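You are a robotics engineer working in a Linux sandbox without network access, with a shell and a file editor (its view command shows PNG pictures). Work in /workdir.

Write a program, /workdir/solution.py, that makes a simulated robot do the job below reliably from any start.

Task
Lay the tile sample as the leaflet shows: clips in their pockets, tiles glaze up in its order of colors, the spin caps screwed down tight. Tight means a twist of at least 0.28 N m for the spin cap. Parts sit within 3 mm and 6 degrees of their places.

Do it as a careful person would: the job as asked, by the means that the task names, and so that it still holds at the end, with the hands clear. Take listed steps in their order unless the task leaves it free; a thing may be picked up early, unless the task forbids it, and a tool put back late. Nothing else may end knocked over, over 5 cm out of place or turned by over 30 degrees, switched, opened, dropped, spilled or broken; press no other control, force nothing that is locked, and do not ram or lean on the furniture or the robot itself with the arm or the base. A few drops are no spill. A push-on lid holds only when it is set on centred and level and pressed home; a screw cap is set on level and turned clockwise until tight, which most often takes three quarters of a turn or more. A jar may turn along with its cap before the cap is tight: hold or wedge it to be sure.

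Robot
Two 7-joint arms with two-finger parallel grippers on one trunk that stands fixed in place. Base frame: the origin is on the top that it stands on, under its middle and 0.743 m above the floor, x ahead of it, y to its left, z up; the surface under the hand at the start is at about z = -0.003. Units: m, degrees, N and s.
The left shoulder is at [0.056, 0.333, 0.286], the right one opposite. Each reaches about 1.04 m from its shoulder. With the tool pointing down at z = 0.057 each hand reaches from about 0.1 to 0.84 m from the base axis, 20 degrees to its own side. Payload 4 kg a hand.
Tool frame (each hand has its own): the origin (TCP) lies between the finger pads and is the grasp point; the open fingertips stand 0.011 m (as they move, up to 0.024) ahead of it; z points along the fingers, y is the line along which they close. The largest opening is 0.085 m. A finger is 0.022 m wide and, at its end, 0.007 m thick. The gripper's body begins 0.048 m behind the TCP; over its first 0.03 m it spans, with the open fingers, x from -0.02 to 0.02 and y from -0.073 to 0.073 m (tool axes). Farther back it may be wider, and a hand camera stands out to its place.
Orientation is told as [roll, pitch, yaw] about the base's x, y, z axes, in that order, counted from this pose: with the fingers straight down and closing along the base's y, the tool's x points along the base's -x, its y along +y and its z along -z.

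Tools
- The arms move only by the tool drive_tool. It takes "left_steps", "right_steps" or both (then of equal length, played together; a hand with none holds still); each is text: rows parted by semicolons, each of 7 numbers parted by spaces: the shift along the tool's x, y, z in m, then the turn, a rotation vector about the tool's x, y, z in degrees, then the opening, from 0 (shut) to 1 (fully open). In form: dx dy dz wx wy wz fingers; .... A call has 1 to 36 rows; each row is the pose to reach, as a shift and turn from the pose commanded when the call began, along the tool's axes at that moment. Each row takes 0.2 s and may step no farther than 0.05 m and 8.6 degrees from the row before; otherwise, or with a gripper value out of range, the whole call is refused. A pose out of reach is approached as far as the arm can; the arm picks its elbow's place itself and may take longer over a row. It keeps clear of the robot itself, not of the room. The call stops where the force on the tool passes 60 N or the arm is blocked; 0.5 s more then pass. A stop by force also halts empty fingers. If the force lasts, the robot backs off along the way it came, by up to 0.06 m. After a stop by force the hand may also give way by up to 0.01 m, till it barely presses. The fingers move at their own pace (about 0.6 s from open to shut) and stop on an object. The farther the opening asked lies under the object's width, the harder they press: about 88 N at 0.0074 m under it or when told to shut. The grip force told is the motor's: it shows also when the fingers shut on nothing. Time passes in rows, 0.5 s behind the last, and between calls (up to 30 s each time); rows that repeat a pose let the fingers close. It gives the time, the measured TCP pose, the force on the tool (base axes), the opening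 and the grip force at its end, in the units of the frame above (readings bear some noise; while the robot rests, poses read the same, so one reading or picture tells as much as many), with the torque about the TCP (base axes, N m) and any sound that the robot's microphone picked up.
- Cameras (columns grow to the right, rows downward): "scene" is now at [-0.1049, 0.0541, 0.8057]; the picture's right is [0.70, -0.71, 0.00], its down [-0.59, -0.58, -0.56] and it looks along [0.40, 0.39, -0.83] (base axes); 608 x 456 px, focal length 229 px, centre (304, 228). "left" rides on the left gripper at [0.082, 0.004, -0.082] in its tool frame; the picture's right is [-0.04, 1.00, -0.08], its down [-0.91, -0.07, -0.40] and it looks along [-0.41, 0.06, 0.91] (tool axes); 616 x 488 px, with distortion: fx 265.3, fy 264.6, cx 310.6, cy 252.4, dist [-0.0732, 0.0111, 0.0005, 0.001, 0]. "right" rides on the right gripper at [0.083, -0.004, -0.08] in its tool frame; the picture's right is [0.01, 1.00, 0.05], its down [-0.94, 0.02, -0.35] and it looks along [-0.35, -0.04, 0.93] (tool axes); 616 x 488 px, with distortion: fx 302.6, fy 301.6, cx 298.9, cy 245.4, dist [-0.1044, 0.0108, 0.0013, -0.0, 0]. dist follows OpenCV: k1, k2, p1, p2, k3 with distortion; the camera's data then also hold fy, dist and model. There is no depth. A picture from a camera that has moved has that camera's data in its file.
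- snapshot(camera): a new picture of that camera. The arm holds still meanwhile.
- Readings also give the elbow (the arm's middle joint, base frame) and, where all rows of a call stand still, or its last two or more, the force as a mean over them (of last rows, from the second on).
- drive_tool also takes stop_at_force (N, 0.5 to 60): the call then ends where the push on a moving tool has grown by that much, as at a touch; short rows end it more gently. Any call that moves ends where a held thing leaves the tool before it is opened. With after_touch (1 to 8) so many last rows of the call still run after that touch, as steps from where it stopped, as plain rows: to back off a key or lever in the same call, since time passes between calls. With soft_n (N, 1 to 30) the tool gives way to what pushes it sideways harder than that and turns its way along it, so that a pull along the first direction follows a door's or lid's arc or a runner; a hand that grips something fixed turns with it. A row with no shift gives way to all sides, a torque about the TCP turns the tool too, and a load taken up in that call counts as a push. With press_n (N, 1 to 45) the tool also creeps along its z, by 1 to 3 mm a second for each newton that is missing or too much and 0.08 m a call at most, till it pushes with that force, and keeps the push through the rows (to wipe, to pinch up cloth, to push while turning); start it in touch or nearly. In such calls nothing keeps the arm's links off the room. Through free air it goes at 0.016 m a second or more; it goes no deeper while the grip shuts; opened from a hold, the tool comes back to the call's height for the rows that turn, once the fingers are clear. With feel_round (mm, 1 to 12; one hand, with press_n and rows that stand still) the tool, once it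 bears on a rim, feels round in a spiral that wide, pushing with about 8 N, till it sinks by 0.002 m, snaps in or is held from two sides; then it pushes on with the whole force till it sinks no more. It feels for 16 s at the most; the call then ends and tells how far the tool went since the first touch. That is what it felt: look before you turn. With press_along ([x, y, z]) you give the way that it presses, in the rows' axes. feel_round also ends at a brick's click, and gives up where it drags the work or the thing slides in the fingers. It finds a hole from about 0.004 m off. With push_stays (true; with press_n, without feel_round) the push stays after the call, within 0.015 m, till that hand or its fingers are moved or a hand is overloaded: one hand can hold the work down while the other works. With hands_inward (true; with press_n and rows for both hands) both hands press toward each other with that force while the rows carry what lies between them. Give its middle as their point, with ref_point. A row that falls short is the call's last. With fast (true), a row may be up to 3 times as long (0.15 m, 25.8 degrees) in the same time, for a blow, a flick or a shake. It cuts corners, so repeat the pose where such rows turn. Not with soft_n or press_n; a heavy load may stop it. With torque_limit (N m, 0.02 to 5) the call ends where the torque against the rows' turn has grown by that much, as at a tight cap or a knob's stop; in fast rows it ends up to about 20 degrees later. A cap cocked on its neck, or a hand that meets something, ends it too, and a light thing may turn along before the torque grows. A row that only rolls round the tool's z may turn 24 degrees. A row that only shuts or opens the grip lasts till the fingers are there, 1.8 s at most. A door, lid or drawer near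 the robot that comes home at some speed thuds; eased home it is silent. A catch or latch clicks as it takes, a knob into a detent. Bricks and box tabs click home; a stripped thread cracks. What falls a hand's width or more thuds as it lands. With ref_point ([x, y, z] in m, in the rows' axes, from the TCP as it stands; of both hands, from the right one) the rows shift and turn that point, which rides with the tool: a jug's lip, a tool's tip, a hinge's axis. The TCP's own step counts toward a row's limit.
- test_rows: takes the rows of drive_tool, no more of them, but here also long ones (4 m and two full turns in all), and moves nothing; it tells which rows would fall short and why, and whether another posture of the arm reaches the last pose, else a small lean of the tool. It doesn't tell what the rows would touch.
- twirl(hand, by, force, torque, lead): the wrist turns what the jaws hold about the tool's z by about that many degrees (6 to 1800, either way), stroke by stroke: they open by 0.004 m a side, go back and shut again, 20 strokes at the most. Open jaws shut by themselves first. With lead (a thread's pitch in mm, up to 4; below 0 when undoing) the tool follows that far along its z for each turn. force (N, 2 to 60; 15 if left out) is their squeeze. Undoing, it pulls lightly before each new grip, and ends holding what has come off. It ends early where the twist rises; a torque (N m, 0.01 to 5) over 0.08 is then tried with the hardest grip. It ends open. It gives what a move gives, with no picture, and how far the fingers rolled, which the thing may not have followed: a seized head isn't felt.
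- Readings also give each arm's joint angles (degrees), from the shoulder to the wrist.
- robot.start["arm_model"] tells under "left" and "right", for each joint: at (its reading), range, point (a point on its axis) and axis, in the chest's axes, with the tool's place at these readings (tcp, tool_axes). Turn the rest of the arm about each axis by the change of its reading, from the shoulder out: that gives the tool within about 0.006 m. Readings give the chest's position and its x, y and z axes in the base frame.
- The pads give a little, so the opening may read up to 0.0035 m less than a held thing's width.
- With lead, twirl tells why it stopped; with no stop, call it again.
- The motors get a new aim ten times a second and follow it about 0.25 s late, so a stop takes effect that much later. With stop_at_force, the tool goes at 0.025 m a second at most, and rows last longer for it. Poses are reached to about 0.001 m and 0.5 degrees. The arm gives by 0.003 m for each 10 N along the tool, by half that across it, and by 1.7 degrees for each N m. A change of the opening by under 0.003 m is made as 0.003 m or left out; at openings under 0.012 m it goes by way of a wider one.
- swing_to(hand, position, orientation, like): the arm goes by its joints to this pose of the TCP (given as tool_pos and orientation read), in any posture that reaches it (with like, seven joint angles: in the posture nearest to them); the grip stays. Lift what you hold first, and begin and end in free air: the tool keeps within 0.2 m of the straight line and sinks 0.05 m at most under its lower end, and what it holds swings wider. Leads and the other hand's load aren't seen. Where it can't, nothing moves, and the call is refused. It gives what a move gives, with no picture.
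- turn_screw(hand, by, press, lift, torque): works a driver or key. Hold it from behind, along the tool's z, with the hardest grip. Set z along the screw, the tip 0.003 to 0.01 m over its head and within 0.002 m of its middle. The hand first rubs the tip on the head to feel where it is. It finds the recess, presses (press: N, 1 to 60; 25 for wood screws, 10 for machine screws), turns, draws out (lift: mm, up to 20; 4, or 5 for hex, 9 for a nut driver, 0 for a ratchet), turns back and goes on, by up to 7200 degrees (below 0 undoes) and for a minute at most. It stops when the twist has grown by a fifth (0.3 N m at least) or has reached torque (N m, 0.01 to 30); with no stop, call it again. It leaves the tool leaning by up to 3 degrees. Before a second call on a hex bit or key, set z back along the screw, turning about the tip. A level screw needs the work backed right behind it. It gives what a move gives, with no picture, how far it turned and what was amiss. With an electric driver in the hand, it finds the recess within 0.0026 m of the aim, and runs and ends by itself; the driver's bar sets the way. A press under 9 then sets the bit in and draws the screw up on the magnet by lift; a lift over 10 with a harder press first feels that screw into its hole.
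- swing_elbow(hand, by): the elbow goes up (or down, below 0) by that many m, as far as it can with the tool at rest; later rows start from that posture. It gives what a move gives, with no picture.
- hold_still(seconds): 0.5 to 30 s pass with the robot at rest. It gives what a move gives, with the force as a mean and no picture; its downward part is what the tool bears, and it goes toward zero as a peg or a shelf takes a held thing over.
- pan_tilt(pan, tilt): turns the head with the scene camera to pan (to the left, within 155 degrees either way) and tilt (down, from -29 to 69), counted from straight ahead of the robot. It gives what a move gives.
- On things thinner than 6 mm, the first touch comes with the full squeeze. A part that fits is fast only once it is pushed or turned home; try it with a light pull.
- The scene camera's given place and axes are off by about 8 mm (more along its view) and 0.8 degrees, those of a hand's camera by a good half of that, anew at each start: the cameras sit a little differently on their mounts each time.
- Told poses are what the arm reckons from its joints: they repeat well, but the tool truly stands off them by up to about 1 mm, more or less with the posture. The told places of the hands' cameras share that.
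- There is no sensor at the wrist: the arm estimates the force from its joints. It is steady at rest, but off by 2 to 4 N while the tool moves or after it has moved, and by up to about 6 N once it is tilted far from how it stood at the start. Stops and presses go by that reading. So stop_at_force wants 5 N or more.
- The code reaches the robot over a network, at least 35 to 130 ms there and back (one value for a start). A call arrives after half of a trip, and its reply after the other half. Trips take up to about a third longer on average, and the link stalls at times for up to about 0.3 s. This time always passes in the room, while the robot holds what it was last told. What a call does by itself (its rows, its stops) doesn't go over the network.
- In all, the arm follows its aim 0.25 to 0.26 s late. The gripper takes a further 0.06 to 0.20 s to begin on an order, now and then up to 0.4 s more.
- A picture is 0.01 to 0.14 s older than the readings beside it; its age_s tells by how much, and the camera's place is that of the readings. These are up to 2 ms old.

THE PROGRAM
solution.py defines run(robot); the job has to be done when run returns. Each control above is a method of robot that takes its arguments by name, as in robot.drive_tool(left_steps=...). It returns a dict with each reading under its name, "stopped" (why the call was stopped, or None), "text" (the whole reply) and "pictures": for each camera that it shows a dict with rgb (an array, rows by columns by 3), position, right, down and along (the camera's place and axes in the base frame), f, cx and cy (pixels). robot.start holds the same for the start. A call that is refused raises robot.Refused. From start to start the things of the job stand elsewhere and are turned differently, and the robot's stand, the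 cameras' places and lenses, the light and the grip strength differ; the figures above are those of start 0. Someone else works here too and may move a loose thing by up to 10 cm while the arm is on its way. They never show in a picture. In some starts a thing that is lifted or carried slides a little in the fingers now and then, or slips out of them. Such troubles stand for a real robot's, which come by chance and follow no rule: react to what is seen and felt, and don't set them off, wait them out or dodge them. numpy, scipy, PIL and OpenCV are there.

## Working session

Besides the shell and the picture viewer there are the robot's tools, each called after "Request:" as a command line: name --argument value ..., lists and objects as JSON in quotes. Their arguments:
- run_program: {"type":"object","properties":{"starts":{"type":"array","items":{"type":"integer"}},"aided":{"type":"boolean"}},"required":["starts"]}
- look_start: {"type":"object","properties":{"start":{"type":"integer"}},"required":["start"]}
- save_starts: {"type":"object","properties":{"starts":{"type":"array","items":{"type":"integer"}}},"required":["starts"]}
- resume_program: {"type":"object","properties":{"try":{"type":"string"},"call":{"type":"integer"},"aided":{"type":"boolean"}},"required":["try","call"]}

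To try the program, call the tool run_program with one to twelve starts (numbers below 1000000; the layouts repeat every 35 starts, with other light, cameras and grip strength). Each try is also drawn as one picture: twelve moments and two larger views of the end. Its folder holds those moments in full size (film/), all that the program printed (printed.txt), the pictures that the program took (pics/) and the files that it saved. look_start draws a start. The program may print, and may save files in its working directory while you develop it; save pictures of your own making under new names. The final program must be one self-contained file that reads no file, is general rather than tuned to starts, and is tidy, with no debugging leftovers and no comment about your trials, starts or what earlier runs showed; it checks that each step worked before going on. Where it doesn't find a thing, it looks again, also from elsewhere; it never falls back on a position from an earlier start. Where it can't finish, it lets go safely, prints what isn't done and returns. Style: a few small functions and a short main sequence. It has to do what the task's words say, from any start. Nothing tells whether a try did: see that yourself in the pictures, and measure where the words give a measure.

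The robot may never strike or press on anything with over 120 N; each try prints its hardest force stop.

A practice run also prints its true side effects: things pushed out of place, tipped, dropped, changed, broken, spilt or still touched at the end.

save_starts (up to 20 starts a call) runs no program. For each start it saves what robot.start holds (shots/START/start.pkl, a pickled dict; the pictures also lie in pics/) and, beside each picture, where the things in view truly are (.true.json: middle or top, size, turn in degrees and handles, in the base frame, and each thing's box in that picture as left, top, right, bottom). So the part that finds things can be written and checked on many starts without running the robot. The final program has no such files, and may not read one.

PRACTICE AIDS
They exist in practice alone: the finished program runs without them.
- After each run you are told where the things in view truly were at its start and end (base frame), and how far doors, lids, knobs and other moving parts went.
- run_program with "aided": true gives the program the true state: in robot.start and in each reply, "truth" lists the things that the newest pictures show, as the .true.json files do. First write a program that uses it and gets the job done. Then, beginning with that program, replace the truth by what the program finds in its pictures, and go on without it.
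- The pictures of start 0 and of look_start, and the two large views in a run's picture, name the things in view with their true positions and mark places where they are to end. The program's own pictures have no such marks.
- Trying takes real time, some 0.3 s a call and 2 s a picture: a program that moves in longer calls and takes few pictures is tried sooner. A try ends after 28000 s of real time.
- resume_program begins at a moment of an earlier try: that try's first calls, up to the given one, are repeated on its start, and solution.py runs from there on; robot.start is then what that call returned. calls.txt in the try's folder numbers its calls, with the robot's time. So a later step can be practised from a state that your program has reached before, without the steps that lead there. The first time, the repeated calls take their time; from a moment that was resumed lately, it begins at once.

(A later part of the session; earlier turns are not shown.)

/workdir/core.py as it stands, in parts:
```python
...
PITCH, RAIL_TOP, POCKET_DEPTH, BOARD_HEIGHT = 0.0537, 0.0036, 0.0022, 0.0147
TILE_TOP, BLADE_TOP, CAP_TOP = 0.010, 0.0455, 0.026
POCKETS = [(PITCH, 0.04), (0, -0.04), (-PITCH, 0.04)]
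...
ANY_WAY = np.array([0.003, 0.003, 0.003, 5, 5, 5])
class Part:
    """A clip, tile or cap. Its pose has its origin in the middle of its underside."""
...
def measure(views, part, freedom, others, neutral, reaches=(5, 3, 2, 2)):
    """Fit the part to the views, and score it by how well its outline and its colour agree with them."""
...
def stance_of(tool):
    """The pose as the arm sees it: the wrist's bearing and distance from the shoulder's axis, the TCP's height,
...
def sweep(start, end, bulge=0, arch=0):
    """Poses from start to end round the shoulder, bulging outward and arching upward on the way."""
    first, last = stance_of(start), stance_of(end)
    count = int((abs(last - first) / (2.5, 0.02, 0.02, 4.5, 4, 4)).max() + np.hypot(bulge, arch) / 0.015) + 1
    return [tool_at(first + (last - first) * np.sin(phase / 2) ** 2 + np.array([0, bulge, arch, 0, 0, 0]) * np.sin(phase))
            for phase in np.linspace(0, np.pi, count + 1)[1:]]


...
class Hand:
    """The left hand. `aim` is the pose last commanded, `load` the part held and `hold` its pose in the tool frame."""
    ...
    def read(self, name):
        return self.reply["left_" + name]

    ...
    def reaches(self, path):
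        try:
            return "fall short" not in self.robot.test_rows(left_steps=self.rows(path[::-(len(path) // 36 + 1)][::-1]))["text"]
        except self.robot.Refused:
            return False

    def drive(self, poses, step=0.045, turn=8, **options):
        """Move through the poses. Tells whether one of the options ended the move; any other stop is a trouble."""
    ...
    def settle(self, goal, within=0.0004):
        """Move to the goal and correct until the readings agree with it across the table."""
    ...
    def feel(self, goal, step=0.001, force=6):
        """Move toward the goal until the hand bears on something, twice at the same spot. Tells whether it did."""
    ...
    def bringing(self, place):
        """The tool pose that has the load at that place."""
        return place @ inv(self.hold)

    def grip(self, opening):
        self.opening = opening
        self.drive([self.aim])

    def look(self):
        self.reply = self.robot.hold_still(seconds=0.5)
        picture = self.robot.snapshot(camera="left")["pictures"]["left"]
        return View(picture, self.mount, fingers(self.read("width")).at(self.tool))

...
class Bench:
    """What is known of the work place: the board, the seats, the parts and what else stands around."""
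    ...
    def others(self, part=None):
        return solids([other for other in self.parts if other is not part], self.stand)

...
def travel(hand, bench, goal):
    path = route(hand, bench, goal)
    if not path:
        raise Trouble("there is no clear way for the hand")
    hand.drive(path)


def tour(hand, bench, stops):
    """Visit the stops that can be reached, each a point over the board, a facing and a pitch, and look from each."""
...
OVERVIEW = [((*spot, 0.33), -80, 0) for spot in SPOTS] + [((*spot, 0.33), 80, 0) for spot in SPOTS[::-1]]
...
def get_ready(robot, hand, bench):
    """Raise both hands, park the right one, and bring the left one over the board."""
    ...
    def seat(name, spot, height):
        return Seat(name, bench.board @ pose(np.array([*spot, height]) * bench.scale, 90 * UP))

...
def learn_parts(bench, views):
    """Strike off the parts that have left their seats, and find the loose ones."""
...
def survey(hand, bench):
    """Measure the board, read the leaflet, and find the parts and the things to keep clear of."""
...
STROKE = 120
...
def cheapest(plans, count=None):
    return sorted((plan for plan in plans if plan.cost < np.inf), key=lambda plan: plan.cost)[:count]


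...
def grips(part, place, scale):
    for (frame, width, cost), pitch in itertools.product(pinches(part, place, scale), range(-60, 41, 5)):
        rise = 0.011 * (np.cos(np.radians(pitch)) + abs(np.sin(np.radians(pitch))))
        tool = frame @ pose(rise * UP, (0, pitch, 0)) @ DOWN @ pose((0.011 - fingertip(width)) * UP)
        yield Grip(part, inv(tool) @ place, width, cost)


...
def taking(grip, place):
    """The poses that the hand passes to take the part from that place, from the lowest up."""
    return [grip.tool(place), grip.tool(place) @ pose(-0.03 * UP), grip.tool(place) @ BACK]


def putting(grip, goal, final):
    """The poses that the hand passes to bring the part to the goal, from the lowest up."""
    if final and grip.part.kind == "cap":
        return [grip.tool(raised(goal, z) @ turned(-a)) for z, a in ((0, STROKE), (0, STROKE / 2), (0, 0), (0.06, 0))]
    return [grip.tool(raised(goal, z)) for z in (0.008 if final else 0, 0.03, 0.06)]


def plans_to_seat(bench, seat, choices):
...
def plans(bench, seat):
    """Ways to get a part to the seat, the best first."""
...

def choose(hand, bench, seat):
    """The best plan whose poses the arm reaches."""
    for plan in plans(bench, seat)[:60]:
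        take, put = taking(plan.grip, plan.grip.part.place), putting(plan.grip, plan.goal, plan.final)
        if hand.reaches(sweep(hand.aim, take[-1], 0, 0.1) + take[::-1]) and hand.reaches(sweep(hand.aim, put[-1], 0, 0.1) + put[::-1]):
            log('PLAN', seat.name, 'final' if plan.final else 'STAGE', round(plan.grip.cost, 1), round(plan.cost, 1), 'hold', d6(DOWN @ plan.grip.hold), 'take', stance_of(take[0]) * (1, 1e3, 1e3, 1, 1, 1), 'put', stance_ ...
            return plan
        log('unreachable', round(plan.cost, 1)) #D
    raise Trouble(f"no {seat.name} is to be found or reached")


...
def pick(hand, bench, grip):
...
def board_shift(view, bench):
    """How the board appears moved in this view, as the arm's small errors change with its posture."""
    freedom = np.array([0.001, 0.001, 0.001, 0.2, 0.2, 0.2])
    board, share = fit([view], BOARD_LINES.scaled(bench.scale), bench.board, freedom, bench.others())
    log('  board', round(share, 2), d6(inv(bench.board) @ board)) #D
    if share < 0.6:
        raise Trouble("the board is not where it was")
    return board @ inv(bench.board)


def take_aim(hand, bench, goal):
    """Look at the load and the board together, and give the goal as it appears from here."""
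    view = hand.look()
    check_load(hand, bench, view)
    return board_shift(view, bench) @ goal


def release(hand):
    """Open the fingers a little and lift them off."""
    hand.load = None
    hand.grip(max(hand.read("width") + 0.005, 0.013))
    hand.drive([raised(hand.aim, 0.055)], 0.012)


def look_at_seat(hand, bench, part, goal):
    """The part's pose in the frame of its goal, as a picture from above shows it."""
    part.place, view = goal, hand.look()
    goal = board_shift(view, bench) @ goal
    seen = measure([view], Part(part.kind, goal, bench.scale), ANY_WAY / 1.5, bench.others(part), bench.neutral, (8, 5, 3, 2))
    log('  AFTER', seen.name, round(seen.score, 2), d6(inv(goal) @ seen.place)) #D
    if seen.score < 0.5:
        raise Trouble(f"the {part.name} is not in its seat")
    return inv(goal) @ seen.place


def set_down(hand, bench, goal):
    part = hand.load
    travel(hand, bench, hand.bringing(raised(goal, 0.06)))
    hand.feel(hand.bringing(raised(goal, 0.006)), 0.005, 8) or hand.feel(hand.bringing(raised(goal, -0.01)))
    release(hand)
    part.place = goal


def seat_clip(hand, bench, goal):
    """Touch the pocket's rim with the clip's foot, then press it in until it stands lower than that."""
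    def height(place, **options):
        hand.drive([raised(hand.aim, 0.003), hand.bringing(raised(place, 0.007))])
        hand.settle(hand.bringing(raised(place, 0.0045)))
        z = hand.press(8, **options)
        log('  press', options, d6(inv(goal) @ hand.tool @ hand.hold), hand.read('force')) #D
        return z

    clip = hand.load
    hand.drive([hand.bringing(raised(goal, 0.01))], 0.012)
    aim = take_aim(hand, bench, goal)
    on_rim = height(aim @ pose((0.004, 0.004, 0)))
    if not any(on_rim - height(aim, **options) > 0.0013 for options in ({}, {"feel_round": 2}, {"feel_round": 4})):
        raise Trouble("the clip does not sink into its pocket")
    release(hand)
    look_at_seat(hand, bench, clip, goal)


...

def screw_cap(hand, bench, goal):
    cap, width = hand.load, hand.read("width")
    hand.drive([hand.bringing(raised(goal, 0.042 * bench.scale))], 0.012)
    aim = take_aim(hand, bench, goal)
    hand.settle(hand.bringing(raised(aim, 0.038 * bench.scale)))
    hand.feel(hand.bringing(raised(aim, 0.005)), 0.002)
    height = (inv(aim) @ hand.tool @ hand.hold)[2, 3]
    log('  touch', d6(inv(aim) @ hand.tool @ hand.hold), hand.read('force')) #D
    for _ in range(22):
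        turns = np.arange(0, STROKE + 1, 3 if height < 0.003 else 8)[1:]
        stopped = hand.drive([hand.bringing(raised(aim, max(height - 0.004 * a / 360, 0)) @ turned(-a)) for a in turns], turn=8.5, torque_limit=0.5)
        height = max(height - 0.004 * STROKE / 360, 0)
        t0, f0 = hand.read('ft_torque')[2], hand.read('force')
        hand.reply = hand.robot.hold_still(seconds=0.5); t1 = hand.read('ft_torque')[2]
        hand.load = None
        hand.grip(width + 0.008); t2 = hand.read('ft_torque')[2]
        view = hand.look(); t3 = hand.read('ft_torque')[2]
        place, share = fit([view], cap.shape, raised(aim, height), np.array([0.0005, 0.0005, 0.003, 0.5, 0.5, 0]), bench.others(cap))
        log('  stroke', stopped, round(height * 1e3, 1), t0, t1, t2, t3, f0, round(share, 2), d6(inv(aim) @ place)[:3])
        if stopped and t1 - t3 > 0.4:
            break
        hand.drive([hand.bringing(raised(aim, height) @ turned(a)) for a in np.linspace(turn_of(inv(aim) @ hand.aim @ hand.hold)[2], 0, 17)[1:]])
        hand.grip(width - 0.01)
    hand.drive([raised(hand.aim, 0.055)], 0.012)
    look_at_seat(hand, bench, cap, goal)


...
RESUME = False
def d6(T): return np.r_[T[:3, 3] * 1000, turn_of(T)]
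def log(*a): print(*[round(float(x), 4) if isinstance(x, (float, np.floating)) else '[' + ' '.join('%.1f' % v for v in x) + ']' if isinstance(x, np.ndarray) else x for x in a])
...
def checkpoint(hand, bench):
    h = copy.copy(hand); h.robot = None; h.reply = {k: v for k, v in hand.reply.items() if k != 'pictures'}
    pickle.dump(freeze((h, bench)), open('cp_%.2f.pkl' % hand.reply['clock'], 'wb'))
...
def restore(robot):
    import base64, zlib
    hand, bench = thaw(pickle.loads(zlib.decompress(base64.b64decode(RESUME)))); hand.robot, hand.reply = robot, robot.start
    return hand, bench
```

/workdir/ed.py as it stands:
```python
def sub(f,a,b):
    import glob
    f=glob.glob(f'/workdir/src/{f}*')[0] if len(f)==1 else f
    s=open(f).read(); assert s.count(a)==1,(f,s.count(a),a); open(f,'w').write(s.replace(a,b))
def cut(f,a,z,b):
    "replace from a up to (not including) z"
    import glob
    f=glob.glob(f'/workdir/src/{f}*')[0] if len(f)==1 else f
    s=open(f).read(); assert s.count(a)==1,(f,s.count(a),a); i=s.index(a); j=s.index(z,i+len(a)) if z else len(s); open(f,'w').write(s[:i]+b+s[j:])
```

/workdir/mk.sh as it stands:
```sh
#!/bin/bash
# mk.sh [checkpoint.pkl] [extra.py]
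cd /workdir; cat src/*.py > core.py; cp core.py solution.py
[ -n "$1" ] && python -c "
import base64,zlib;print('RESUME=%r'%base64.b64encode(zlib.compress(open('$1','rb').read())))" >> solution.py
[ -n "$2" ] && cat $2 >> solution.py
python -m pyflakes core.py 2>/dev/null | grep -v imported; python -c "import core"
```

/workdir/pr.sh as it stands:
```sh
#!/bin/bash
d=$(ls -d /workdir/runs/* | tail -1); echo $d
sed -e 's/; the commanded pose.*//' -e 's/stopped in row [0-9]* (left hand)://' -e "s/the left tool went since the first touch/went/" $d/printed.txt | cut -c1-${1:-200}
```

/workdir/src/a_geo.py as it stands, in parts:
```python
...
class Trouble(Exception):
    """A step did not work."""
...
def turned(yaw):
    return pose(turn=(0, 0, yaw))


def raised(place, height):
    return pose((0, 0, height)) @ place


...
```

```bash
cd /workdir && python - <<'E'
from ed import *
cut('h','def choose(',None,'''def choose(hand, plans, what):
    """The first of the plans whose poses the arm reaches."""
    for plan in plans[:60]:
        legs = [putting(plan.grip, plan.goal, plan.final)]
        legs += [taking(plan.grip, plan.grip.part.place)] if what == "fetch" else []
        if all(hand.reaches(sweep(hand.aim, leg[-1], 0, 0.1) + leg[::-1]) for leg in legs):
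            log('PLAN', what, plan.grip.part.name, 'final' if plan.final else 'STAGE', round(plan.grip.cost, 1), round(plan.cost, 1), 'w', plan.grip.width, 'pitch', round(np.degrees(np.arcsin(-plan.grip.hold[0, 2]))), *[stance_of(leg[0]) * (1, 1e3, 1e3, 1, 1, 1) for leg in legs[::-1]], hand.reply['clock']) #D
            return plan
        log('unreachable', round(plan.cost, 1)) #D
    raise Trouble(f"there is no way to {what} the part")


''')
cut('i','def look_at_seat(','def set_down(','''def look_at_seat(hand, bench, seat):
    """Measure the seat's part in a new picture, and give its pose in the seat's frame."""
    part, view = seat.part, hand.look()
    shift = board_shift(view, bench)
    freedom = np.array([0.001, 0.001, 0.003, 1, 1, 0]) if part.kind == "cap" else ANY_WAY / 1.5
    seen = measure([view], Part(part.kind, shift @ part.place, bench.scale), freedom, bench.others(part), bench.neutral, (8, 5, 3, 2))
    log('  AFTER', seen.name, round(seen.score, 2), d6(inv(shift @ seat.place) @ seen.place), 'board', d6(inv(bench.board) @ shift @ bench.board)[:3]) #D
    if seen.score < 0.5:
        raise Trouble(f"the {part.name} is not in its seat")
    part.place = inv(shift) @ seen.place
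    return inv(seat.place) @ part.place


''')
sub('i',"    log('  board', round(share, 2), d6(inv(bench.board) @ board)) #D\n","    log('  board', round(share, 2), d6(inv(bench.board) @ board)) if share < 0.85 else 0 #D\n")
sub('i','''    clip = hand.load
''','')
sub('i','''    release(hand)
    look_at_seat(hand, bench, clip, goal)
''','')
sub('i','''    release(hand)
    look_at_seat(hand, bench, tile, goal)
''','')
cut('i','def screw_cap(',None,'''def stroke(hand, goal):
    """Turn the held cap clockwise, following its thread down toward the goal. Tells whether a twist stopped it."""
    start = hand.aim @ hand.hold
    gap = max(start[2, 3] - goal[2, 3], 0)
    turns = np.linspace(0, STROKE, 37 if gap < 0.003 else 17)[1:]
    return hand.drive([hand.bringing(raised(start, -min(LEAD * a / 360, gap)) @ turned(-a)) for a in turns], torque_limit=0.5)


def start_cap(hand, bench, goal):
    """Lower the cap over the blade until it meets the thread, and give it a first turn."""
    hand.drive([hand.bringing(raised(goal, 0.043 * bench.scale))], 0.012)
    aim = take_aim(hand, bench, goal)
    hand.settle(hand.bringing(raised(aim, 0.038 * bench.scale)))
    hand.feel(hand.bringing(raised(aim, 0.005)), 0.002)
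    log('  touch', d6(inv(aim) @ hand.tool @ hand.hold), hand.read('force')) #D
    stroke(hand, goal)


def tighten(hand, bench, seat):
    """Screw the cap down stroke by stroke, until it lies on the tiles and holds against the twist asked for."""
    plan = choose(hand, cheapest(plans_to_seat(bench, seat, grips(seat.part, seat.place, bench.scale))), "turn")
    hand.opening, hand.hold = plan.grip.opening, plan.grip.hold
    travel(hand, bench, hand.bringing(raised(plan.goal, 0.05)))
    for _ in range(24):
        gap = look_at_seat(hand, bench, seat)[2, 3]
        hand.drive([hand.bringing(raised(plan.goal, gap))], 0.01)
        hand.grip(plan.grip.width - 0.01)
        w, f = hand.read('width'), hand.read('force')
        stopped = stroke(hand, plan.goal)
        t0, f0 = hand.read('ft_torque')[2], hand.read('force')
        hand.reply = hand.robot.hold_still(seconds=0.5); t1 = hand.read('ft_torque')[2]
        hand.grip(plan.grip.opening); t2 = hand.read('ft_torque')[2]
        hand.reply = hand.robot.hold_still(seconds=0.5); t3 = hand.read('ft_torque')[2]
        log('  stroke', stopped, w, f, t0, t1, t2, t3, f0, d6(inv(plan.goal) @ hand.tool @ hand.hold))
        if stopped and t1 - t3 > 0.4:
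            return hand.drive([raised(hand.aim, 0.055)], 0.012)
        hand.drive(sweep(hand.aim, hand.bringing(raised(plan.goal, gap))) if False else [hand.bringing(raised(plan.goal, gap))])
    raise Trouble("the cap does not get tight")


def fill(hand, bench, seat):
    """Take the next step for that seat: bring its part nearer, fit it in, or finish it."""
    if seat.part:
        {"clip": look_at_seat, "tile": look_at_seat, "cap": tighten}[seat.part.kind](hand, bench, seat)
        seat.done = True
        return
    plan = choose(hand, plans(bench, seat), "fetch")
    part = plan.grip.part
    pick(hand, bench, plan.grip)
    if not plan.final:
        return set_down(hand, bench, plan.goal)
    travel(hand, bench, hand.bringing(raised(plan.goal, 0.06)))
    {"clip": seat_clip, "tile": lay_tile, "cap": start_cap}[part.kind](hand, bench, plan.goal)
    seat.part, part.place = part, raised(seat.place, (inv(seat.place) @ hand.tool @ hand.hold)[2, 3] * (part.kind == "cap"))
    release(hand)


def let_go(hand, bench):
    """Put down whatever the hand holds, and lift it clear."""
    log('let go', hand.read('width'), hand.read('finger_force'), hand.read('force'), d6(hand.tool)[:3]) #D
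    hand.look() #D
    release(hand)


def work(hand, bench):
    for _ in range(3):
        try:
            while waiting := [seat for seat in bench.seats if not seat.done]:
                checkpoint(hand, bench) #D
                fill(hand, bench, waiting[0])
            return
        except Trouble as trouble:
            print(f"Looking again, as {trouble}.")
            let_go(hand, bench)
            learn_parts(bench, list(tour(hand, bench, OVERVIEW)))


def run(robot):
    hand, bench = Hand(robot), Bench()
    if RESUME: hand, bench = restore(robot) #D
    else: #D
        get_ready(robot, hand, bench)
        survey(hand, bench)
    work(hand, bench)


''')
sub('b',"TILE_TOP, BLADE_TOP, CAP_TOP = 0.010, 0.0455, 0.026","TILE_TOP, BLADE_TOP, CAP_TOP, LEAD = 0.010, 0.0455, 0.026, 0.004")
E
./mk.sh
```

```text
(no output)
```

Request:
run_program --starts '[9]' --aided true

```text
start 9: the program ran to its end; ended at 2078 s after 1653 calls; force stops 0; side effects: none; picture: runs/021_start9/film.png
truly, at the start (base frame, m): green sample tile middle [0.276, 0.598, 0.005], turned -82.0 degrees; white sample tile middle [0.069, 0.55, 0.005], turned -138.0 degrees; orange sample tile middle [0.349, 0.597, 0.005], turned 94.0 degrees; blue sample tile middle [0.436, 0.618, 0.005], turned 93.0 degrees; leveling clip middle [0.274, 0.143, 0.023], turned 19.0 degrees; leveling clip middle [0.183, 0.476, 0.023], turned -56.0 degrees; leveling clip middle [0.218, 0.228, 0.023], turned 161.0 degrees; spin cap middle [0.047, 0.234, 0.013], turned 109.0 degrees; spin cap middle [0.412, 0.166, 0.013], turned -21.0 degrees; spin cap middle [0.182, 0.113, 0.013], turned -44.0 degrees; gooseneck spout middle [0.436, -0.042, 0.107], turned -179.0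 degrees; soap pump middle [0.334, -0.076, 0.044], turned -159.0 degrees; blue valve cartridge middle [0.272, -0.098, 0.038], turned -89.0 degrees; red valve cartridge middle [0.212, -0.099, 0.038], turned -89.0 degrees; bonnet nut middle [0.262, -0.233, 0.007], turned -49.0 degrees; tile leaflet middle [0.59, 0.36, 0.138], turned -89.0 degrees
truly, at the end (base frame, m): green sample tile middle [0.404, 0.359, 0.019], turned -89.0 degrees; white sample tile middle [0.349, 0.357, 0.019], turned -88.0 degrees; orange sample tile middle [0.294, 0.357, 0.019], turned 90.0 degrees; blue sample tile middle [0.24, 0.356, 0.019], turned 91.0 degrees; leveling clip middle [0.376, 0.399, 0.035], turned 87.0 degrees; leveling clip middle [0.266, 0.397, 0.035], turned -93.0 degrees; leveling clip middle [0.322, 0.316, 0.035], turned -89.0 degrees; spin cap middle [0.266, 0.397, 0.038], turned -168.0 degrees; spin cap middle [0.376, 0.399, 0.038], turned 6.0 degrees; spin cap middle [0.322, 0.316, 0.038], turned 37.0 degrees; tile leaflet middle [0.59, 0.36, 0.138], turned -89.0 degrees; spout ring middle [0.233, -0.639, 0.009], turned -89.0 degrees; trim bell middle [0.323, -0.638, 0.016], turned -89.0 degrees; trim bell middle [0.413, -0.637, 0.016], turned -89.0 degrees
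ue grew by the amount asked; the commanded pose is now the measured one 
  stroke True 0.0283 [-2.6, 0.1, -0.8] -0.05 0.02 -0.03 -0.03 [-1.4, -0.9, -0.4] [-0.2 0.1 -0.2 -0.0 0.3 -1.4]
  AFTER cap 0.81 [0.1 0.0 0.1 -0.3 -1.0 -0.0] board [-0.3 0.2 -0.1]
   ! stopped in row 3 (left hand): the torque grew by the amount asked; the commanded pose is now the measured one 
  stroke True 0.0283 [-1.1, -0.6, 0.3] 0.03 0.09 0.05 0.06 [-0.2, -1.0, -0.4] [-0.1 0.1 -0.2 0.1 0.3 -1.4]
  AFTER cap 0.77 [0.2 -0.2 0.2 -0.3 -1.0 -0.0] board [-0.1 0.2 -0.1]
   ! stopped in row 3 (left hand): the torque grew by the amount asked; the commanded pose is now the measured one 
  stroke True 0.0283 [-2.3, 0.7, 0.0] 0.09 -0.03 -0.11 -0.14 [-1.9, -1.1, 0.1] [-0.0 0.2 1.1 -0.2 -0.1 -1.7]
  AFTER cap 0.79 [0.4 0.0 0.3 -0.3 -1.0 -0.0] board [-0.2 0.1 0.1]
   ! stopped in row 2 (left hand): the torque grew by the amount asked; the commanded pose is now the measured one 
  stroke True 0.0283 [-1.2, -0.4, -1.3] -0.04 -0.07 -0.04 -0.03 [-1.6, -0.9, 1.1] [0.2 0.4 -0.2 -0.1 -0.1 -1.2]
  AFTER cap 0.83 [0.6 -0.1 0.4 -0.3 -1.0 -0.0] board [0.1 0.3 -0.2]
   ! stopped in row 3 (left hand): the torque grew by the amount asked; the commanded pose is now the measured one 
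  stroke True 0.0283 [-2.2, -1.2, 1.4] -0.14 -0.16 -0.04 -0.05 [-1.2, -1.9, -1.0] [0.5 0.1 0.7 -0.1 -0.1 -1.7]
  AFTER cap 0.78 [0.6 -0.2 0.4 -0.3 -1.2 -0.0] board [-0.4 0.2 0.2]
   ! stopped in row 3 (left hand): the torque grew by the amount asked; the commanded pose is now the measured one 
  stroke True 0.0283 [-2.8, -1.2, 1.2] -0.19 -0.22 0.03 0.04 [-1.9, -0.3, 0.6] [0.5 0.1 0.6 -0.1 -0.1 -1.3]
  AFTER cap 0.76 [0.7 -0.2 0.4 -0.3 -1.3 -0.0] board [-0.3 0.2 0.0]
   ! stopped in row 3 (left hand): the torque grew by the amount asked; the commanded pose is now the measured one 
  stroke True 0.028 [-1.8, -0.9, -0.7] 0.11 0.12 -0.06 -0.03 [-2.0, -1.6, -0.7] [0.0 0.1 0.5 -0.0 -0.1 -1.2]
Looking again, as the cap does not get tight.
let go 0.0409 0.1 [-1.9, -1.9, -1.8] [267.2 401.5 61.0]
laid clip 0.79 [0.6 0.1 0.6 -0.4 1.2 -0.5]
laid clip 0.89 [1.0 -0.1 0.8 0.3 2.0 -0.1]
laid clip 0.78 [1.1 -0.0 0.7 -0.1 2.2 -0.4]
laid green tile 0.87 [1.1 -0.2 -1.7 1.4 0.6 0.2]
laid white tile 1.0 [2.0 0.1 -2.7 -0.1 -1.7 1.0]
laid orange tile 0.9 [3.5 -0.1 -2.3 0.5 -1.2 -1.2]
laid blue tile 0.78 [-0.3 -0.3 -2.3 0.5 2.1 0.6]
laid cap 0.82 [-0.1 -0.3 0.5 0.3 0.7 -0.0]
laid cap 0.79 [-1.0 0.2 0.1 0.5 -0.7 0.0]
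laid cap 0.86 [-0.8 0.1 0.3 0.2 1.1 0.0]
```

```bash
cd /workdir; ./pr.sh 170 | grep -v "^ part" | head -130
```

```text
/workdir/runs/021_start9
scene 0.75 [0.3 0.4 0.0]
calibrated 0.9995 [321.7 357.2 16.2 -0.0 -0.0 0.7] 1.0193
['green', 'white', 'orange', 'blue']
calibrated 1.0 [321.4 357.2 14.4 -0.0 0.0 0.7] 1.0182
['green', 'white', 'orange', 'blue']
PLAN fetch clip final 0.1 0.2 w 0.0025 pitch 0 [-41.1 284.1 41.8 60.5 -0.0 0.0] [12.3 323.2 62.4 78.4 -0.0 0.0] 175.4
  seen clip 0.97 [-0.6 0.3 0.0 0.0 -0.0 -0.8]
  seen clip 0.93 [-0.1 -0.2 0.0 0.0 -0.0 -0.1]
  gripped 0.0032 0.0025 [-0.3 -0.0 0.1 -0.0 -0.1 -0.3] [-0.7, 0.0, 0.9]
  held 1.0 [-0.7 0.1 -0.0 -0.1 1.5 0.0]
  held 1.0 [0.2 0.2 -0.0 -0.1 0.1 0.0]
  held 1.0 [0.0 -0.1 -0.8 0.0 0.5 0.0]
  held 1.0 [0.0 -0.0 -0.2 0.0 0.1 0.0]
  press {} [4.2 4.0 2.7 0.0 -0.1 0.0] [-1.9, -0.2, 7.3]
  press {} [0.6 -0.6 2.6 -0.2 0.0 0.0] [-1.9, -0.6, 9.2]
  press {'feel_round': 2} [-0.6 -0.6 0.0 -0.2 -0.1 0.9] [-0.1, 3.8, 5.9]
  AFTER clip 0.94 [-1.2 -0.4 -0.2 0.5 -1.8 0.8] board [-0.2 -0.1 0.1]
unreachable 1.4
unreachable 1.7
PLAN fetch clip final 0.6 1.8 w 0.0025 pitch 20 [-28.1 296.5 44.2 8.0 -2.8 19.8] [20.4 278.2 64.8 70.3 -18.8 6.8] 272.6
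  seen clip 0.96 [-1.3 0.1 0.0 0.0 -0.0 0.7]
  seen clip 0.98 [-0.1 -0.3 0.0 0.0 -0.0 0.5]
  gripped 0.0032 0.0025 [0.1 0.1 0.3 -0.1 0.2 -0.1] [-0.7, -0.3, 0.6]
  held 1.0 [1.2 0.1 -1.7 -0.1 -0.3 0.0]
  held 1.0 [0.3 0.1 -0.3 -0.0 -0.1 0.0]
  held 0.93 [0.8 0.0 -1.7 -0.0 -0.3 0.0]
  held 0.93 [0.0 0.1 -0.3 -0.0 -0.2 0.0]
  press {} [4.4 3.9 2.5 0.2 0.1 0.1] [0.5, 0.2, 6.9]
  press {} [0.7 -0.2 2.5 -0.0 -0.5 0.1] [0.0, 1.3, 10.3]
  press {'feel_round': 2} [-1.1 0.5 0.3 -0.6 0.2 1.4] [5.4, 1.4, 8.6]
  AFTER clip 0.9 [-1.6 0.5 0.1 0.3 -2.2 0.6] board [-0.1 0.1 0.1]
PLAN fetch clip final 1.6 3.2 w 0.0025 pitch 25 [79.6 263.6 44.3 43.8 -17.3 18.0] [44.8 288.9 64.9 45.8 -17.9 17.5] 343.5
  seen clip 0.68 [-2.2 -0.1 0.0 0.0 -0.0 -0.3]
  seen clip 0.68 [-0.3 0.1 -0.0 0.0 -0.0 0.7]
  gripped 0.0028 0.0025 [-0.1 -0.4 -0.0 -0.1 0.2 -0.1] [-0.7, 0.2, 1.1]
  held 0.92 [2.5 0.1 -2.2 -0.0 -1.3 0.1]
  held 0.92 [1.2 0.1 -0.3 -0.0 -0.6 0.0]
  held 0.98 [1.4 0.0 -1.2 -0.0 -0.3 0.0]
  held 0.98 [0.8 0.1 -0.3 -0.0 -0.3 0.1]
  press {} [3.3 4.4 2.3 0.1 0.5 -0.0] [-0.5, 0.1, 7.2]
  press {} [0.3 -0.0 1.8 -0.2 -0.2 0.0] [0.5, 0.1, 10.3]
  press {'feel_round': 2} [-1.5 0.6 -0.3 -0.1 0.5 0.7] [0.2, 4.3, 8.8]
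  AFTER clip 0.93 [-1.5 0.7 0.1 0.3 -2.3 0.5] board [-0.2 0.1 0.3]
PLAN fetch green tile final 0.1 0.3 w 0.0509 pitch 5 [54.3 363.5 26.5 43.6 -3.4 3.6] [9.3 347.8 49.4 81.4 -5.0 0.8] 404.9
  seen green tile 0.95 [0.5 0.0 0.0 0.0 0.0 -0.4]
  seen green tile 0.94 [-0.2 0.3 0.0 0.0 0.0 0.3]
  gripped 0.0508 0.0509 [-0.3 -0.1 -0.4 -0.3 -0.2 0.2] [0.1, 0.0, 4.9]
  held 1.0 [-0.9 0.1 0.2 -0.0 0.2 -0.1]
  held 1.0 [-0.9 0.1 0.1 -0.0 0.2 -0.1]
  held 0.98 [0.0 -0.4 -0.0 0.1 -0.4 -0.1]
  held 0.98 [0.0 -0.4 0.0 0.1 -0.3 -0.1]
  square [-0.3 0.5 12.7 -0.3 0.1 0.3]
   !  the force on the tool changed by as much as was asked
   !  the force on the tool changed by as much as was asked
  touch [0.5 -0.8 1.1 -0.4 -0.3 0.1] [-1.7, -1.4, 0.7]
  AFTER green tile 0.96 [0.2 -0.8 0.2 -0.0 0.3 -0.0] board [-0.2 -0.1 0.1]
PLAN fetch white tile final 0.7 1.0 w 0.0509 pitch 10 [77.6 269.8 27.4 -35.2 5.8 8.2] [17.9 302.8 50.2 72.8 -9.6 3.0] 451.1
  seen white tile 1.0 [0.3 0.3 0.1 -0.0 0.0 -0.0]
  seen white tile 1.0 [-0.0 0.0 0.1 -0.0 0.0 -0.0]
  gripped 0.0508 0.0509 [0.0 -0.0 0.6 -0.3 0.0 0.0] [-1.2, -1.6, 0.4]
  held 0.81 [2.1 -0.2 -0.5 0.1 -0.1 0.0]
  held 0.82 [2.1 -0.2 -0.4 0.0 -0.1 0.0]
route 29 0 -0.07 0.011
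  held 0.9 [0.5 0.2 0.1 -0.1 -0.0 -0.0]
  held 0.9 [0.5 0.3 0.1 -0.0 -0.0 -0.0]
  square [-0.3 -0.0 12.7 0.0 0.3 0.1]
   !  the force on the tool changed by as much as was asked
   !  the force on the tool changed by as much as was asked
  touch [0.0 -0.4 5.3 -0.2 -0.0 0.1] [-0.1, 0.2, 0.2]
  AFTER white tile 0.97 [-2.3 -0.6 3.1 -0.2 1.4 0.4] board [0.1 -0.2 -0.0]
PLAN fetch orange tile final 0.3 5.0 w 0.0509 pitch 10 [49.4 437.2 27.2 44.4 -7.0 7.1] [21.6 251.1 50.2 69.1 -9.3 3.6] 498.3
  seen orange tile 1.0 [0.3 0.2 0.1 0.0 0.0 0.0]
  seen orange tile 1.0 [0.3 -0.1 0.1 0.0 0.0 -0.0]
  gripped 0.0508 0.0509 [0.1 -0.4 -0.4 0.0 -0.2 0.0] [0.1, -0.3, 0.0]
  held 0.95 [1.9 0.3 -0.2 -0.1 0.3 -0.1]
  held 0.96 [1.9 0.3 -0.2 -0.1 0.3 -0.1]
  held 0.84 [0.8 -0.3 -0.3 0.1 -0.3 -0.0]
  held 0.84 [0.8 -0.3 -0.2 0.0 -0.3 -0.0]
  square [-0.3 0.1 13.2 0.1 -0.0 -0.1]
   !  the force on the tool changed by as much as was asked
   !  the force on the tool changed by as much as was asked
  touch [0.5 -0.7 5.1 -0.6 -0.0 -0.1] [-0.4, 0.7, -1.0]
  AFTER orange tile 0.98 [-3.0 -0.1 2.7 -0.5 1.4 0.4] board [-0.3 -0.1 -0.1]
PLAN fetch blue tile final 1.6 8.6 w 0.0509 pitch 30 [50.5 578.8 28.2 42.3 -20.2 22.2] [46.3 257.2 51.4 44.4 -21.0 21.5] 539.0
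  seen blue tile 0.99 [1.0 0.4 0.0 -0.0 0.0 0.2]
  seen blue tile 0.97 [0.0 0.0 0.0 -0.0 0.0 -0.0]
  gripped 0.0508 0.0509 [0.6 0.1 -0.0 -0.1 0.1 0.1] [-0.1, 0.8, 0.4]
  held 0.99 [-0.2 -0.3 1.1 0.0 -0.4 -0.0]
  held 0.99 [-0.1 -0.3 0.9 0.1 -0.3 -0.0]
  held 0.98 [0.1 -0.1 -0.3 0.1 -0.1 0.1]
  held 1.0 [0.1 -0.1 -0.2 0.1 -0.1 0.1]
  square [0.1 0.3 13.2 -0.2 -0.0 -0.2]
   !  the force on the tool changed by as much as was asked
   !  the force on the tool changed by as much as was asked
  touch [0.8 -0.5 5.6 -0.4 -0.0 0.1] [-1.3, 0.4, -1.5]
  AFTER blue tile 0.9 [1.1 -0.2 1.7 -0.4 -0.9 0.6] board [-0.0 -0.1 0.2]
PLAN fetch cap final 0.0 0.1 w 0.0277 pitch 0 [-25.0 388.1 33.1 -12.0 0.0 0.0] [12.3 323.2 58.2 -56.6 -0.0 0.0] 577.9
route 31 0.03 0 0.019
  seen cap 0.97 [-0.7 0.0 -0.0 -0.0 0.0 0.0]
  seen cap 0.95 [0.2 0.1 -0.0 -0.0 0.0 0.0]
  gripped 0.0283 0.0277 [0.4 -0.1 0.2 0.0 -0.1 0.2] [-1.0, -1.3, 0.4]
  held 1.0 [0.3 -0.0 -0.2 -0.0 0.3 0.0]
  held 1.0 [0.2 -0.0 -0.1 0.0 0.2 0.0]
  held 0.95 [-0.5 0.2 0.6 -0.1 0.5 -0.0]
  held 0.95 [-0.0 0.2 0.1 -0.0 0.1 -0.0]
   !  the force on the tool changed by as much as was asked
   !  the force on the tool changed by as much as was asked
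  touch [-0.0 -0.5 16.5 -0.1 0.3 0.1] [-1.9, -0.7, 0.8]
PLAN turn cap final 0 0.1 w 0.0277 pitch 0 [12.3 323.2 58.2 -56.6 -0.0 0.0] 623.5
  AFTER cap 0.91 [-0.2 -0.2 15.4 -0.2 0.1 0.0] board [-0.0 -0.1 -0.2]
  stroke False 0.028 [-0.4, -0.1, 0.5] -0.06 -0.06 0.08 0.07 [0.1, -0.6, -0.1] [-0.1 0.6 13.4 0.3 0.2 -120.2]
  AFTER cap 0.84 [0.0 -0.3 14.2 -0.2 -0.0 0.0] board [-0.0 -0.1 -0.3]
  stroke False 0.0276 [-1.3, 0.2, 0.0] 0.02 0.01 0.0 -0.01 [0.4, -1.1, 0.3] [0.1 -0.0 12.9 0.2 -0.1 -120.2]
  AFTER cap 0.84 [0.1 -0.2 13.1 -0.1 0.0 0.0] board [-0.2 -0.2 -0.2]
  stroke False 0.0283 [-0.3, -0.2, 0.0] 0.07 0.08 0.03 0.05 [0.7, -0.8, -0.2] [0.1 -0.0 11.5 0.1 0.0 -120.2]
  AFTER cap 0.83 [0.0 -0.2 11.7 -0.2 0.2 0.0] board [-0.0 -0.0 -0.1]
  stroke False 0.0283 [-0.9, 0.4, 0.2] -0.06 -0.07 -0.09 -0.11 [-0.1, -2.1, 0.5] [0.4 0.4 10.4 0.3 -0.0 -120.2]
  AFTER cap 0.84 [0.1 0.1 10.1 -0.1 0.2 0.0] board [-0.1 0.0 -0.2]
  stroke False 0.0273 [-0.4, -0.8, 0.0] 0.03 0.03 0.01 0.01 [-1.5, -0.1, 0.1] [-0.3 0.2 8.6 0.4 -0.1 -120.1]
  AFTER cap 0.83 [0.1 -0.0 9.0 -0.1 0.2 -0.0] board [-0.3 -0.2 -0.3]
  stroke False 0.0283 [-0.7, 0.0, 0.1] -0.01 -0.05 -0.05 -0.03 [-0.1, -1.7, -0.4] [-0.1 0.4 7.4 0.1 0.0 -120.3]
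  AFTER cap 0.84 [0.2 0.2 7.4 -0.3 0.3 0.0] board [-0.2 -0.1 -0.2]
  stroke False 0.0283 [-0.1, 0.4, 0.7] -0.06 -0.07 -0.11 -0.11 [1.0, -1.5, 0.8] [0.3 0.7 5.8 0.5 0.3 -120.1]
  AFTER cap 0.81 [0.1 0.0 6.3 -0.1 0.3 -0.0] board [-0.0 0.1 -0.2]
  stroke False 0.0276 [-1.2, -0.8, -0.3] -0.11 -0.13 -0.14 -0.14 [0.2, -0.7, -0.2] [-0.1 0.1 4.8 0.1 -0.3 -120.3]
  AFTER cap 0.8 [0.2 0.1 5.1 -0.1 0.5 -0.0] board [-0.1 0.1 -0.2]
  stroke False 0.028 [-1.8, -0.6, 0.8] -0.18 -0.21 -0.22 -0.22 [-0.5, -0.5, -0.1] [0.0 0.0 3.6 0.2 -0.1 -120.2]
  AFTER cap 0.8 [-0.2 -0.2 3.6 -0.1 0.6 -0.0] board [-0.2 0.2 -0.2]
  stroke False 0.0283 [-0.3, 0.0, -0.1] 0.01 0.02 0.06 0.04 [0.6, -1.5, 1.3] [0.4 0.8 1.9 0.6 0.2 -120.5]
```

```bash
cd /workdir && ./pr.sh 150 | grep -v "^ part" | tail -n +131 | grep -v "^   !" | grep -v "AFTER cap" | awk '/PLAN/{n=0} /stroke True/{n++} (n<7 || !/stroke/)' | grep -v "^laid" | head -80; ls runs/021_start9 | head -40; tail -3 runs/021_start9/calls.txt | cut -c1-200
```

```text
  stroke False 0.0283 [0.6, -1.2, 0.8] 0.04 0.03 -0.01 0.01 [0.0, -1.3, 0.1] [0.1 0.1 1.0 0.3 -0.0 -120.3]
  stroke True 0.0273 [0.2, 0.6, 1.1] 0.09 0.02 0.01 -0.01 [-1.0, -0.9, 0.2] [0.1 -0.0 0.3 0.3 -0.2 -69.4]
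  stroke True 0.0273 [-1.7, 0.1, 3.4] 0.0 -0.05 -0.12 -0.13 [-1.4, -0.1, -0.5] [-0.1 0.0 0.5 -0.1 -0.0 -5.2]
  stroke True 0.0276 [-2.3, -0.2, 1.3] -0.32 -0.34 -0.22 -0.24 [-0.7, -0.6, 3.4] [-0.5 -0.1 0.6 -0.1 -0.1 -3.1]
  stroke True 0.028 [-0.7, -1.6, -1.3] -0.11 -0.19 -0.12 -0.12 [-0.4, -0.3, -1.0] [0.6 -0.1 0.7 -0.0 -0.2 -1.6]
  stroke True 0.028 [-2.4, -0.2, 1.6] -0.19 -0.21 -0.07 -0.07 [-2.2, -0.1, 1.1] [0.8 0.2 0.9 -0.0 -0.3 -1.9]
  stroke True 0.0283 [-2.4, 0.2, 1.8] -0.18 -0.17 -0.07 -0.07 [-1.1, -0.6, -1.3] [0.2 0.1 0.4 -0.0 -0.4 -2.0]
Looking again, as the cap does not get tight.
let go 0.0413 0.0 [-0.1, 0.5, 0.2] [375.6 399.3 58.7]
PLAN turn cap final 0 0.1 w 0.0277 pitch 0 [12.3 323.2 58.2 -56.6 -0.0 0.0] 971.0
  stroke True 0.0283 [-0.4, -1.1, -0.3] -0.03 -0.11 -0.13 -0.15 [-0.2, 1.0, -0.8] [0.8 -0.0 1.0 -0.0 -0.2 -2.0]
  stroke True 0.0283 [0.0, 1.3, 0.2] 0.07 -0.08 -0.18 -0.19 [-1.1, -0.5, 1.9] [-0.2 0.2 -0.3 0.2 0.1 -1.4]
  stroke True 0.0283 [-0.3, 0.6, -0.7] -0.11 -0.09 -0.11 -0.1 [-1.0, -1.1, -0.6] [0.2 0.4 1.0 0.2 -0.0 -1.1]
  stroke True 0.028 [-0.8, -0.6, 1.0] 0.04 0.07 -0.02 -0.04 [-1.1, -0.4, 0.2] [0.4 0.3 1.0 0.1 -0.2 -1.4]
  stroke True 0.028 [-1.1, -0.8, 2.8] 0.0 -0.03 -0.01 -0.02 [0.0, 0.3, -0.8] [0.4 0.1 1.0 -0.0 -0.3 -1.3]
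  stroke True 0.028 [0.4, 0.5, -1.0] -0.08 0.02 0.02 0.02 [0.3, -0.3, 2.4] [0.3 0.2 0.4 0.2 -0.1 -1.4]
Looking again, as the cap does not get tight.
let go 0.0403 0.1 [-1.2, 0.0, -0.6] [375.3 398.5 58.3]
PLAN turn cap final 0 0.1 w 0.0277 pitch 0 [12.3 323.2 58.2 -56.6 -0.0 0.0] 1271.7
  stroke True 0.0276 [0.4, -1.9, 0.6] -0.01 -0.05 -0.06 -0.04 [0.5, -0.1, -0.6] [-0.6 0.1 0.7 0.1 -0.2 -1.9]
  stroke True 0.0276 [-1.3, 0.6, 2.2] 0.21 0.13 -0.13 -0.14 [-1.6, -0.7, -0.4] [0.5 0.3 0.5 0.1 -0.3 -2.1]
  stroke True 0.0276 [-0.3, -0.7, -0.7] 0.14 0.17 -0.22 -0.22 [-0.9, 0.3, -0.6] [-0.2 0.3 0.5 0.2 -0.0 -1.9]
  stroke True 0.0276 [-0.6, 0.6, -0.5] -0.03 0.05 -0.06 -0.05 [0.0, -0.2, 0.1] [-0.0 0.2 0.6 0.1 -0.1 -1.9]
  stroke True 0.0276 [-0.7, -0.7, -0.3] 0.13 0.09 -0.18 -0.17 [-0.4, -1.1, -0.2] [0.1 0.3 0.4 0.1 -0.2 -2.0]
  stroke True 0.0276 [-0.7, -1.0, -0.3] 0.04 0.05 -0.13 -0.15 [0.3, -1.3, -0.4] [0.0 0.4 0.3 0.1 -0.3 -2.2]
PLAN fetch cap final 0.2 0.5 w 0.0277 pitch 10 [-60.0 304.9 34.7 3.6 -0.6 10.0] [-12.0 297.0 59.8 -47.4 7.3 6.8] 1434.0
  seen cap 0.92 [0.6 0.5 -0.0 0.0 -0.0 0.0]
  seen cap 0.92 [-0.0 0.0 -0.0 0.0 -0.0 -0.0]
  gripped 0.0283 0.0277 [0.1 0.0 -0.2 -0.0 0.1 -0.1] [-0.4, -1.3, -0.1]
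  held 0.91 [-0.1 -0.2 0.2 0.1 0.2 -0.0]
  held 0.91 [0.0 -0.2 0.1 0.0 0.1 -0.0]
  held 0.96 [-0.7 -0.0 0.1 0.0 0.9 -0.0]
  held 0.96 [-0.5 -0.0 -0.0 0.0 0.5 -0.0]
  touch [-0.4 -0.3 16.4 -0.1 -0.1 0.0] [-1.1, -1.0, 1.3]
PLAN turn cap final 0 0.3 w 0.0277 pitch 10 [-12.0 297.0 59.8 -47.4 7.3 6.8] 1484.7
  stroke False 0.0273 [-0.4, 0.0, -0.3] -0.06 -0.07 -0.09 -0.09 [-0.9, 0.1, -0.6] [-0.2 0.7 13.6 -0.1 -0.3 -119.9]
  stroke False 0.0283 [-0.7, -1.1, -0.9] -0.14 -0.13 -0.15 -0.17 [-0.4, -0.9, -0.1] [-0.1 0.6 12.8 -0.1 -0.3 -119.9]
  stroke False 0.0283 [-0.5, -1.2, -0.3] -0.1 -0.12 -0.12 -0.14 [-0.9, -0.2, -0.6] [-0.1 0.2 11.8 -0.1 0.0 -120.0]
  stroke False 0.0276 [-0.5, -0.9, 0.1] 0.02 0.02 0.0 0.01 [0.0, -1.6, -1.3] [-0.2 0.4 9.6 -0.3 0.0 -120.1]
  stroke False 0.028 [-1.1, -0.6, 0.2] -0.1 -0.11 -0.14 -0.12 [-2.1, 0.8, -1.4] [-0.1 0.2 8.8 0.1 0.0 -120.2]
  stroke False 0.0283 [-1.6, -1.5, 0.1] 0.01 0.01 -0.13 -0.13 [-0.3, 1.2, -0.7] [-0.9 -0.3 7.6 -0.1 -0.1 -120.1]
  stroke False 0.0276 [0.0, -1.2, -0.5] -0.02 -0.04 -0.03 -0.03 [-0.9, -0.5, 0.5] [-0.2 0.0 6.2 0.1 -0.2 -119.9]
  stroke False 0.028 [-1.2, -0.9, 0.7] 0.14 0.13 0.1 0.11 [-0.9, 0.8, 0.0] [-0.2 -0.1 4.4 0.2 -0.1 -119.9]
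  stroke False 0.0283 [-0.4, -1.0, -0.6] -0.14 -0.14 -0.14 -0.15 [-0.6, -1.4, 0.2] [-0.5 -0.2 3.6 -0.0 0.1 -120.0]
  stroke False 0.028 [-0.9, -1.3, 0.0] 0.19 0.19 0.15 0.16 [0.1, 0.2, 4.0] [-0.6 -0.4 3.6 0.0 0.2 -120.4]
  stroke False 0.0276 [-0.4, -1.0, 0.5] 0.0 -0.04 -0.06 -0.07 [-0.8, 2.7, 1.4] [-0.6 -0.6 1.8 -0.0 -0.2 -120.2]
  stroke True 0.0283 [-0.8, -1.3, 1.0] 0.26 0.26 -0.06 -0.07 [-0.5, -0.4, 0.9] [-0.4 0.7 0.9 -0.1 -0.3 -53.1]
  stroke True 0.028 [-0.7, -1.4, 0.4] 0.24 0.26 0.0 -0.02 [0.0, -1.0, 0.4] [-0.1 0.4 1.0 0.2 0.1 -3.9]
  stroke True 0.0283 [-1.5, -1.4, 0.1] 0.39 0.38 -0.11 -0.11 [-0.9, -1.5, 1.4] [0.0 0.5 1.0 0.2 0.1 -5.1]
PLAN fetch cap final 2.2 5.7 w 0.0277 pitch 35 [-76.9 272.0 35.2 10.8 -6.5 34.4] [-3.6 368.1 60.3 -25.7 15.2 31.6] 1676.1
  seen cap 0.93 [0.6 0.6 -0.0 -0.0 -0.0 0.0]
  seen cap 0.85 [0.3 0.2 0.0 -0.0 0.0 0.0]
  gripped 0.0276 0.0277 [-0.0 -0.2 -0.2 -0.0 -0.1 -0.0] [-0.1, -2.5, 0.3]
  held 0.92 [0.3 -0.2 -0.6 0.1 0.8 -0.0]
  held 0.92 [0.1 -0.2 -0.2 0.0 0.4 -0.0]
  held 0.92 [0.6 -0.0 -0.7 0.0 0.4 0.0]
  held 0.9 [0.4 -0.0 -0.4 0.0 0.1 -0.0]
  touch [-0.8 -0.3 16.4 0.1 0.2 0.1] [0.0, 0.8, 1.9]
PLAN turn cap final 0 1.0 w 0.0277 pitch 20 [-1.9 285.4 60.6 -42.4 13.5 14.8] 1728.1
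  stroke False 0.0273 [-0.5, -0.4, 0.5] 0.04 0.01 -0.03 -0.05 [-1.1, 0.0, -0.9] [-0.4 -0.4 13.8 -0.2 -0.2 -120.3]
  stroke False 0.0283 [-0.1, -0.5, -0.2] -0.03 -0.07 -0.08 -0.07 [-1.0, 0.6, -0.2] [-0.3 -0.3 12.8 -0.1 -0.1 -120.0]
  stroke False 0.0283 [-0.7, -0.5, 1.0] -0.18 -0.18 -0.2 -0.2 [-2.5, 0.1, 0.2] [-0.5 -0.5 10.9 0.2 -0.1 -120.3]
  stroke False 0.0273 [-1.1, -0.2, -0.5] -0.19 -0.19 -0.27 -0.27 [-2.4, 0.4, 0.7] [-0.5 -0.3 10.2 0.0 -0.0 -120.2]
  stroke False 0.0283 [-0.8, -1.0, -1.1] -0.15 -0.11 -0.11 -0.12 [-2.4, 0.9, -0.1] [-0.4 -0.4 9.2 0.0 -0.0 -120.1]
  stroke False 0.0283 [-0.5, -2.0, -1.0] 0.0 -0.06 -0.07 -0.06 [-2.0, 1.7, 0.3] [-0.6 -0.1 7.8 0.2 0.1 -120.1]
  stroke False 0.0273 [-0.8, -1.0, 0.0] -0.1 -0.09 -0.14 -0.16 [-0.5, 0.8, -0.8] [-1.2 -0.4 6.6 0.1 0.1 -119.9]
  stroke False 0.0283 [-0.7, -1.3, -0.3] 0.04 0.01 0.0 0.0 [-0.8, 1.4, -0.5] [-0.8 -0.1 5.2 0.3 -0.0 -120.3]
  stroke False 0.0283 [-1.8, -0.6, 0.3] -0.11 -0.09 -0.01 -0.02 [-2.0, 0.6, 0.3] [-1.0 -0.8 4.0 -0.2 -0.0 -120.0]
  stroke False 0.0276 [-1.5, -0.3, -0.6] -0.03 -0.01 -0.01 -0.02 [-1.8, -0.9, -0.4] [-0.2 -0.2 2.2 -0.1 -0.3 -120.1]
  stroke False 0.028 [-1.5, -0.7, 0.4] -0.14 -0.12 -0.2 -0.2 [-3.4, 0.6, -1.0] [-0.2 -0.0 0.9 0.1 0.1 -120.0]
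  stroke True 0.0283 [-1.0, -1.3, 0.4] -0.02 -0.12 -0.07 -0.06 [-0.9, 1.2, 0.7] [0.2 0.1 0.7 0.2 -0.1 -53.4]
  stroke True 0.0273 [-2.4, -1.7, -0.6] -0.06 -0.02 -0.04 -0.05 [-0.9, -0.4, 0.4] [0.4 -0.1 -0.3 -0.1 0.2 -3.9]
  stroke True 0.028 [-0.9, -2.0, -0.5] -0.11 -0.06 -0.04 -0.01 [0.7, -2.4, -0.2] [-0.3 -0.0 -0.4 -0.1 0.2 -2.1]
  stroke True 0.028 [-2.0, -0.7, -0.2] -0.56 -0.21 -0.01 -0.02 [0.7, -2.1, 0.3] [-0.2 0.0 -0.3 -0.0 0.2 -1.7]
  stroke True 0.0283 [-0.2, -0.6, -0.3] -0.01 -0.14 0.01 0.03 [-1.4, -1.0, 0.8] [0.2 0.1 -0.4 -0.0 0.2 -3.6]
  stroke True 0.0283 [-2.0, -1.3, -0.8] -0.03 0.13 0.08 0.09 [-0.6, -0.5, 0.1] [0.1 0.3 0.5 -0.0 0.2 -2.0]
Looking again, as the cap does not get tight.
let go 0.0409 0.1 [-1.9, -1.9, -1.8] [267.2 401.5 61.0]
calls.txt
cp_1271.70.pkl
cp_1434.00.pkl
cp_1484.70.pkl
cp_1676.10.pkl
cp_1728.10.pkl
cp_175.40.pkl
cp_271.50.pkl
cp_272.60.pkl
cp_342.40.pkl
cp_343.50.pkl
cp_403.90.pkl
cp_404.90.pkl
cp_450.00.pkl
cp_451.10.pkl
cp_497.20.pkl
cp_498.30.pkl
cp_537.90.pkl
cp_539.00.pkl
cp_576.80.pkl
cp_577.90.pkl
cp_623.50.pkl
cp_971.00.pkl
film
film.png
pics
printed.txt
solution.py
1651 2076.4 s drive_tool
1652 2077.4 s hold_still
1653 2077.5 s snapshot
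```

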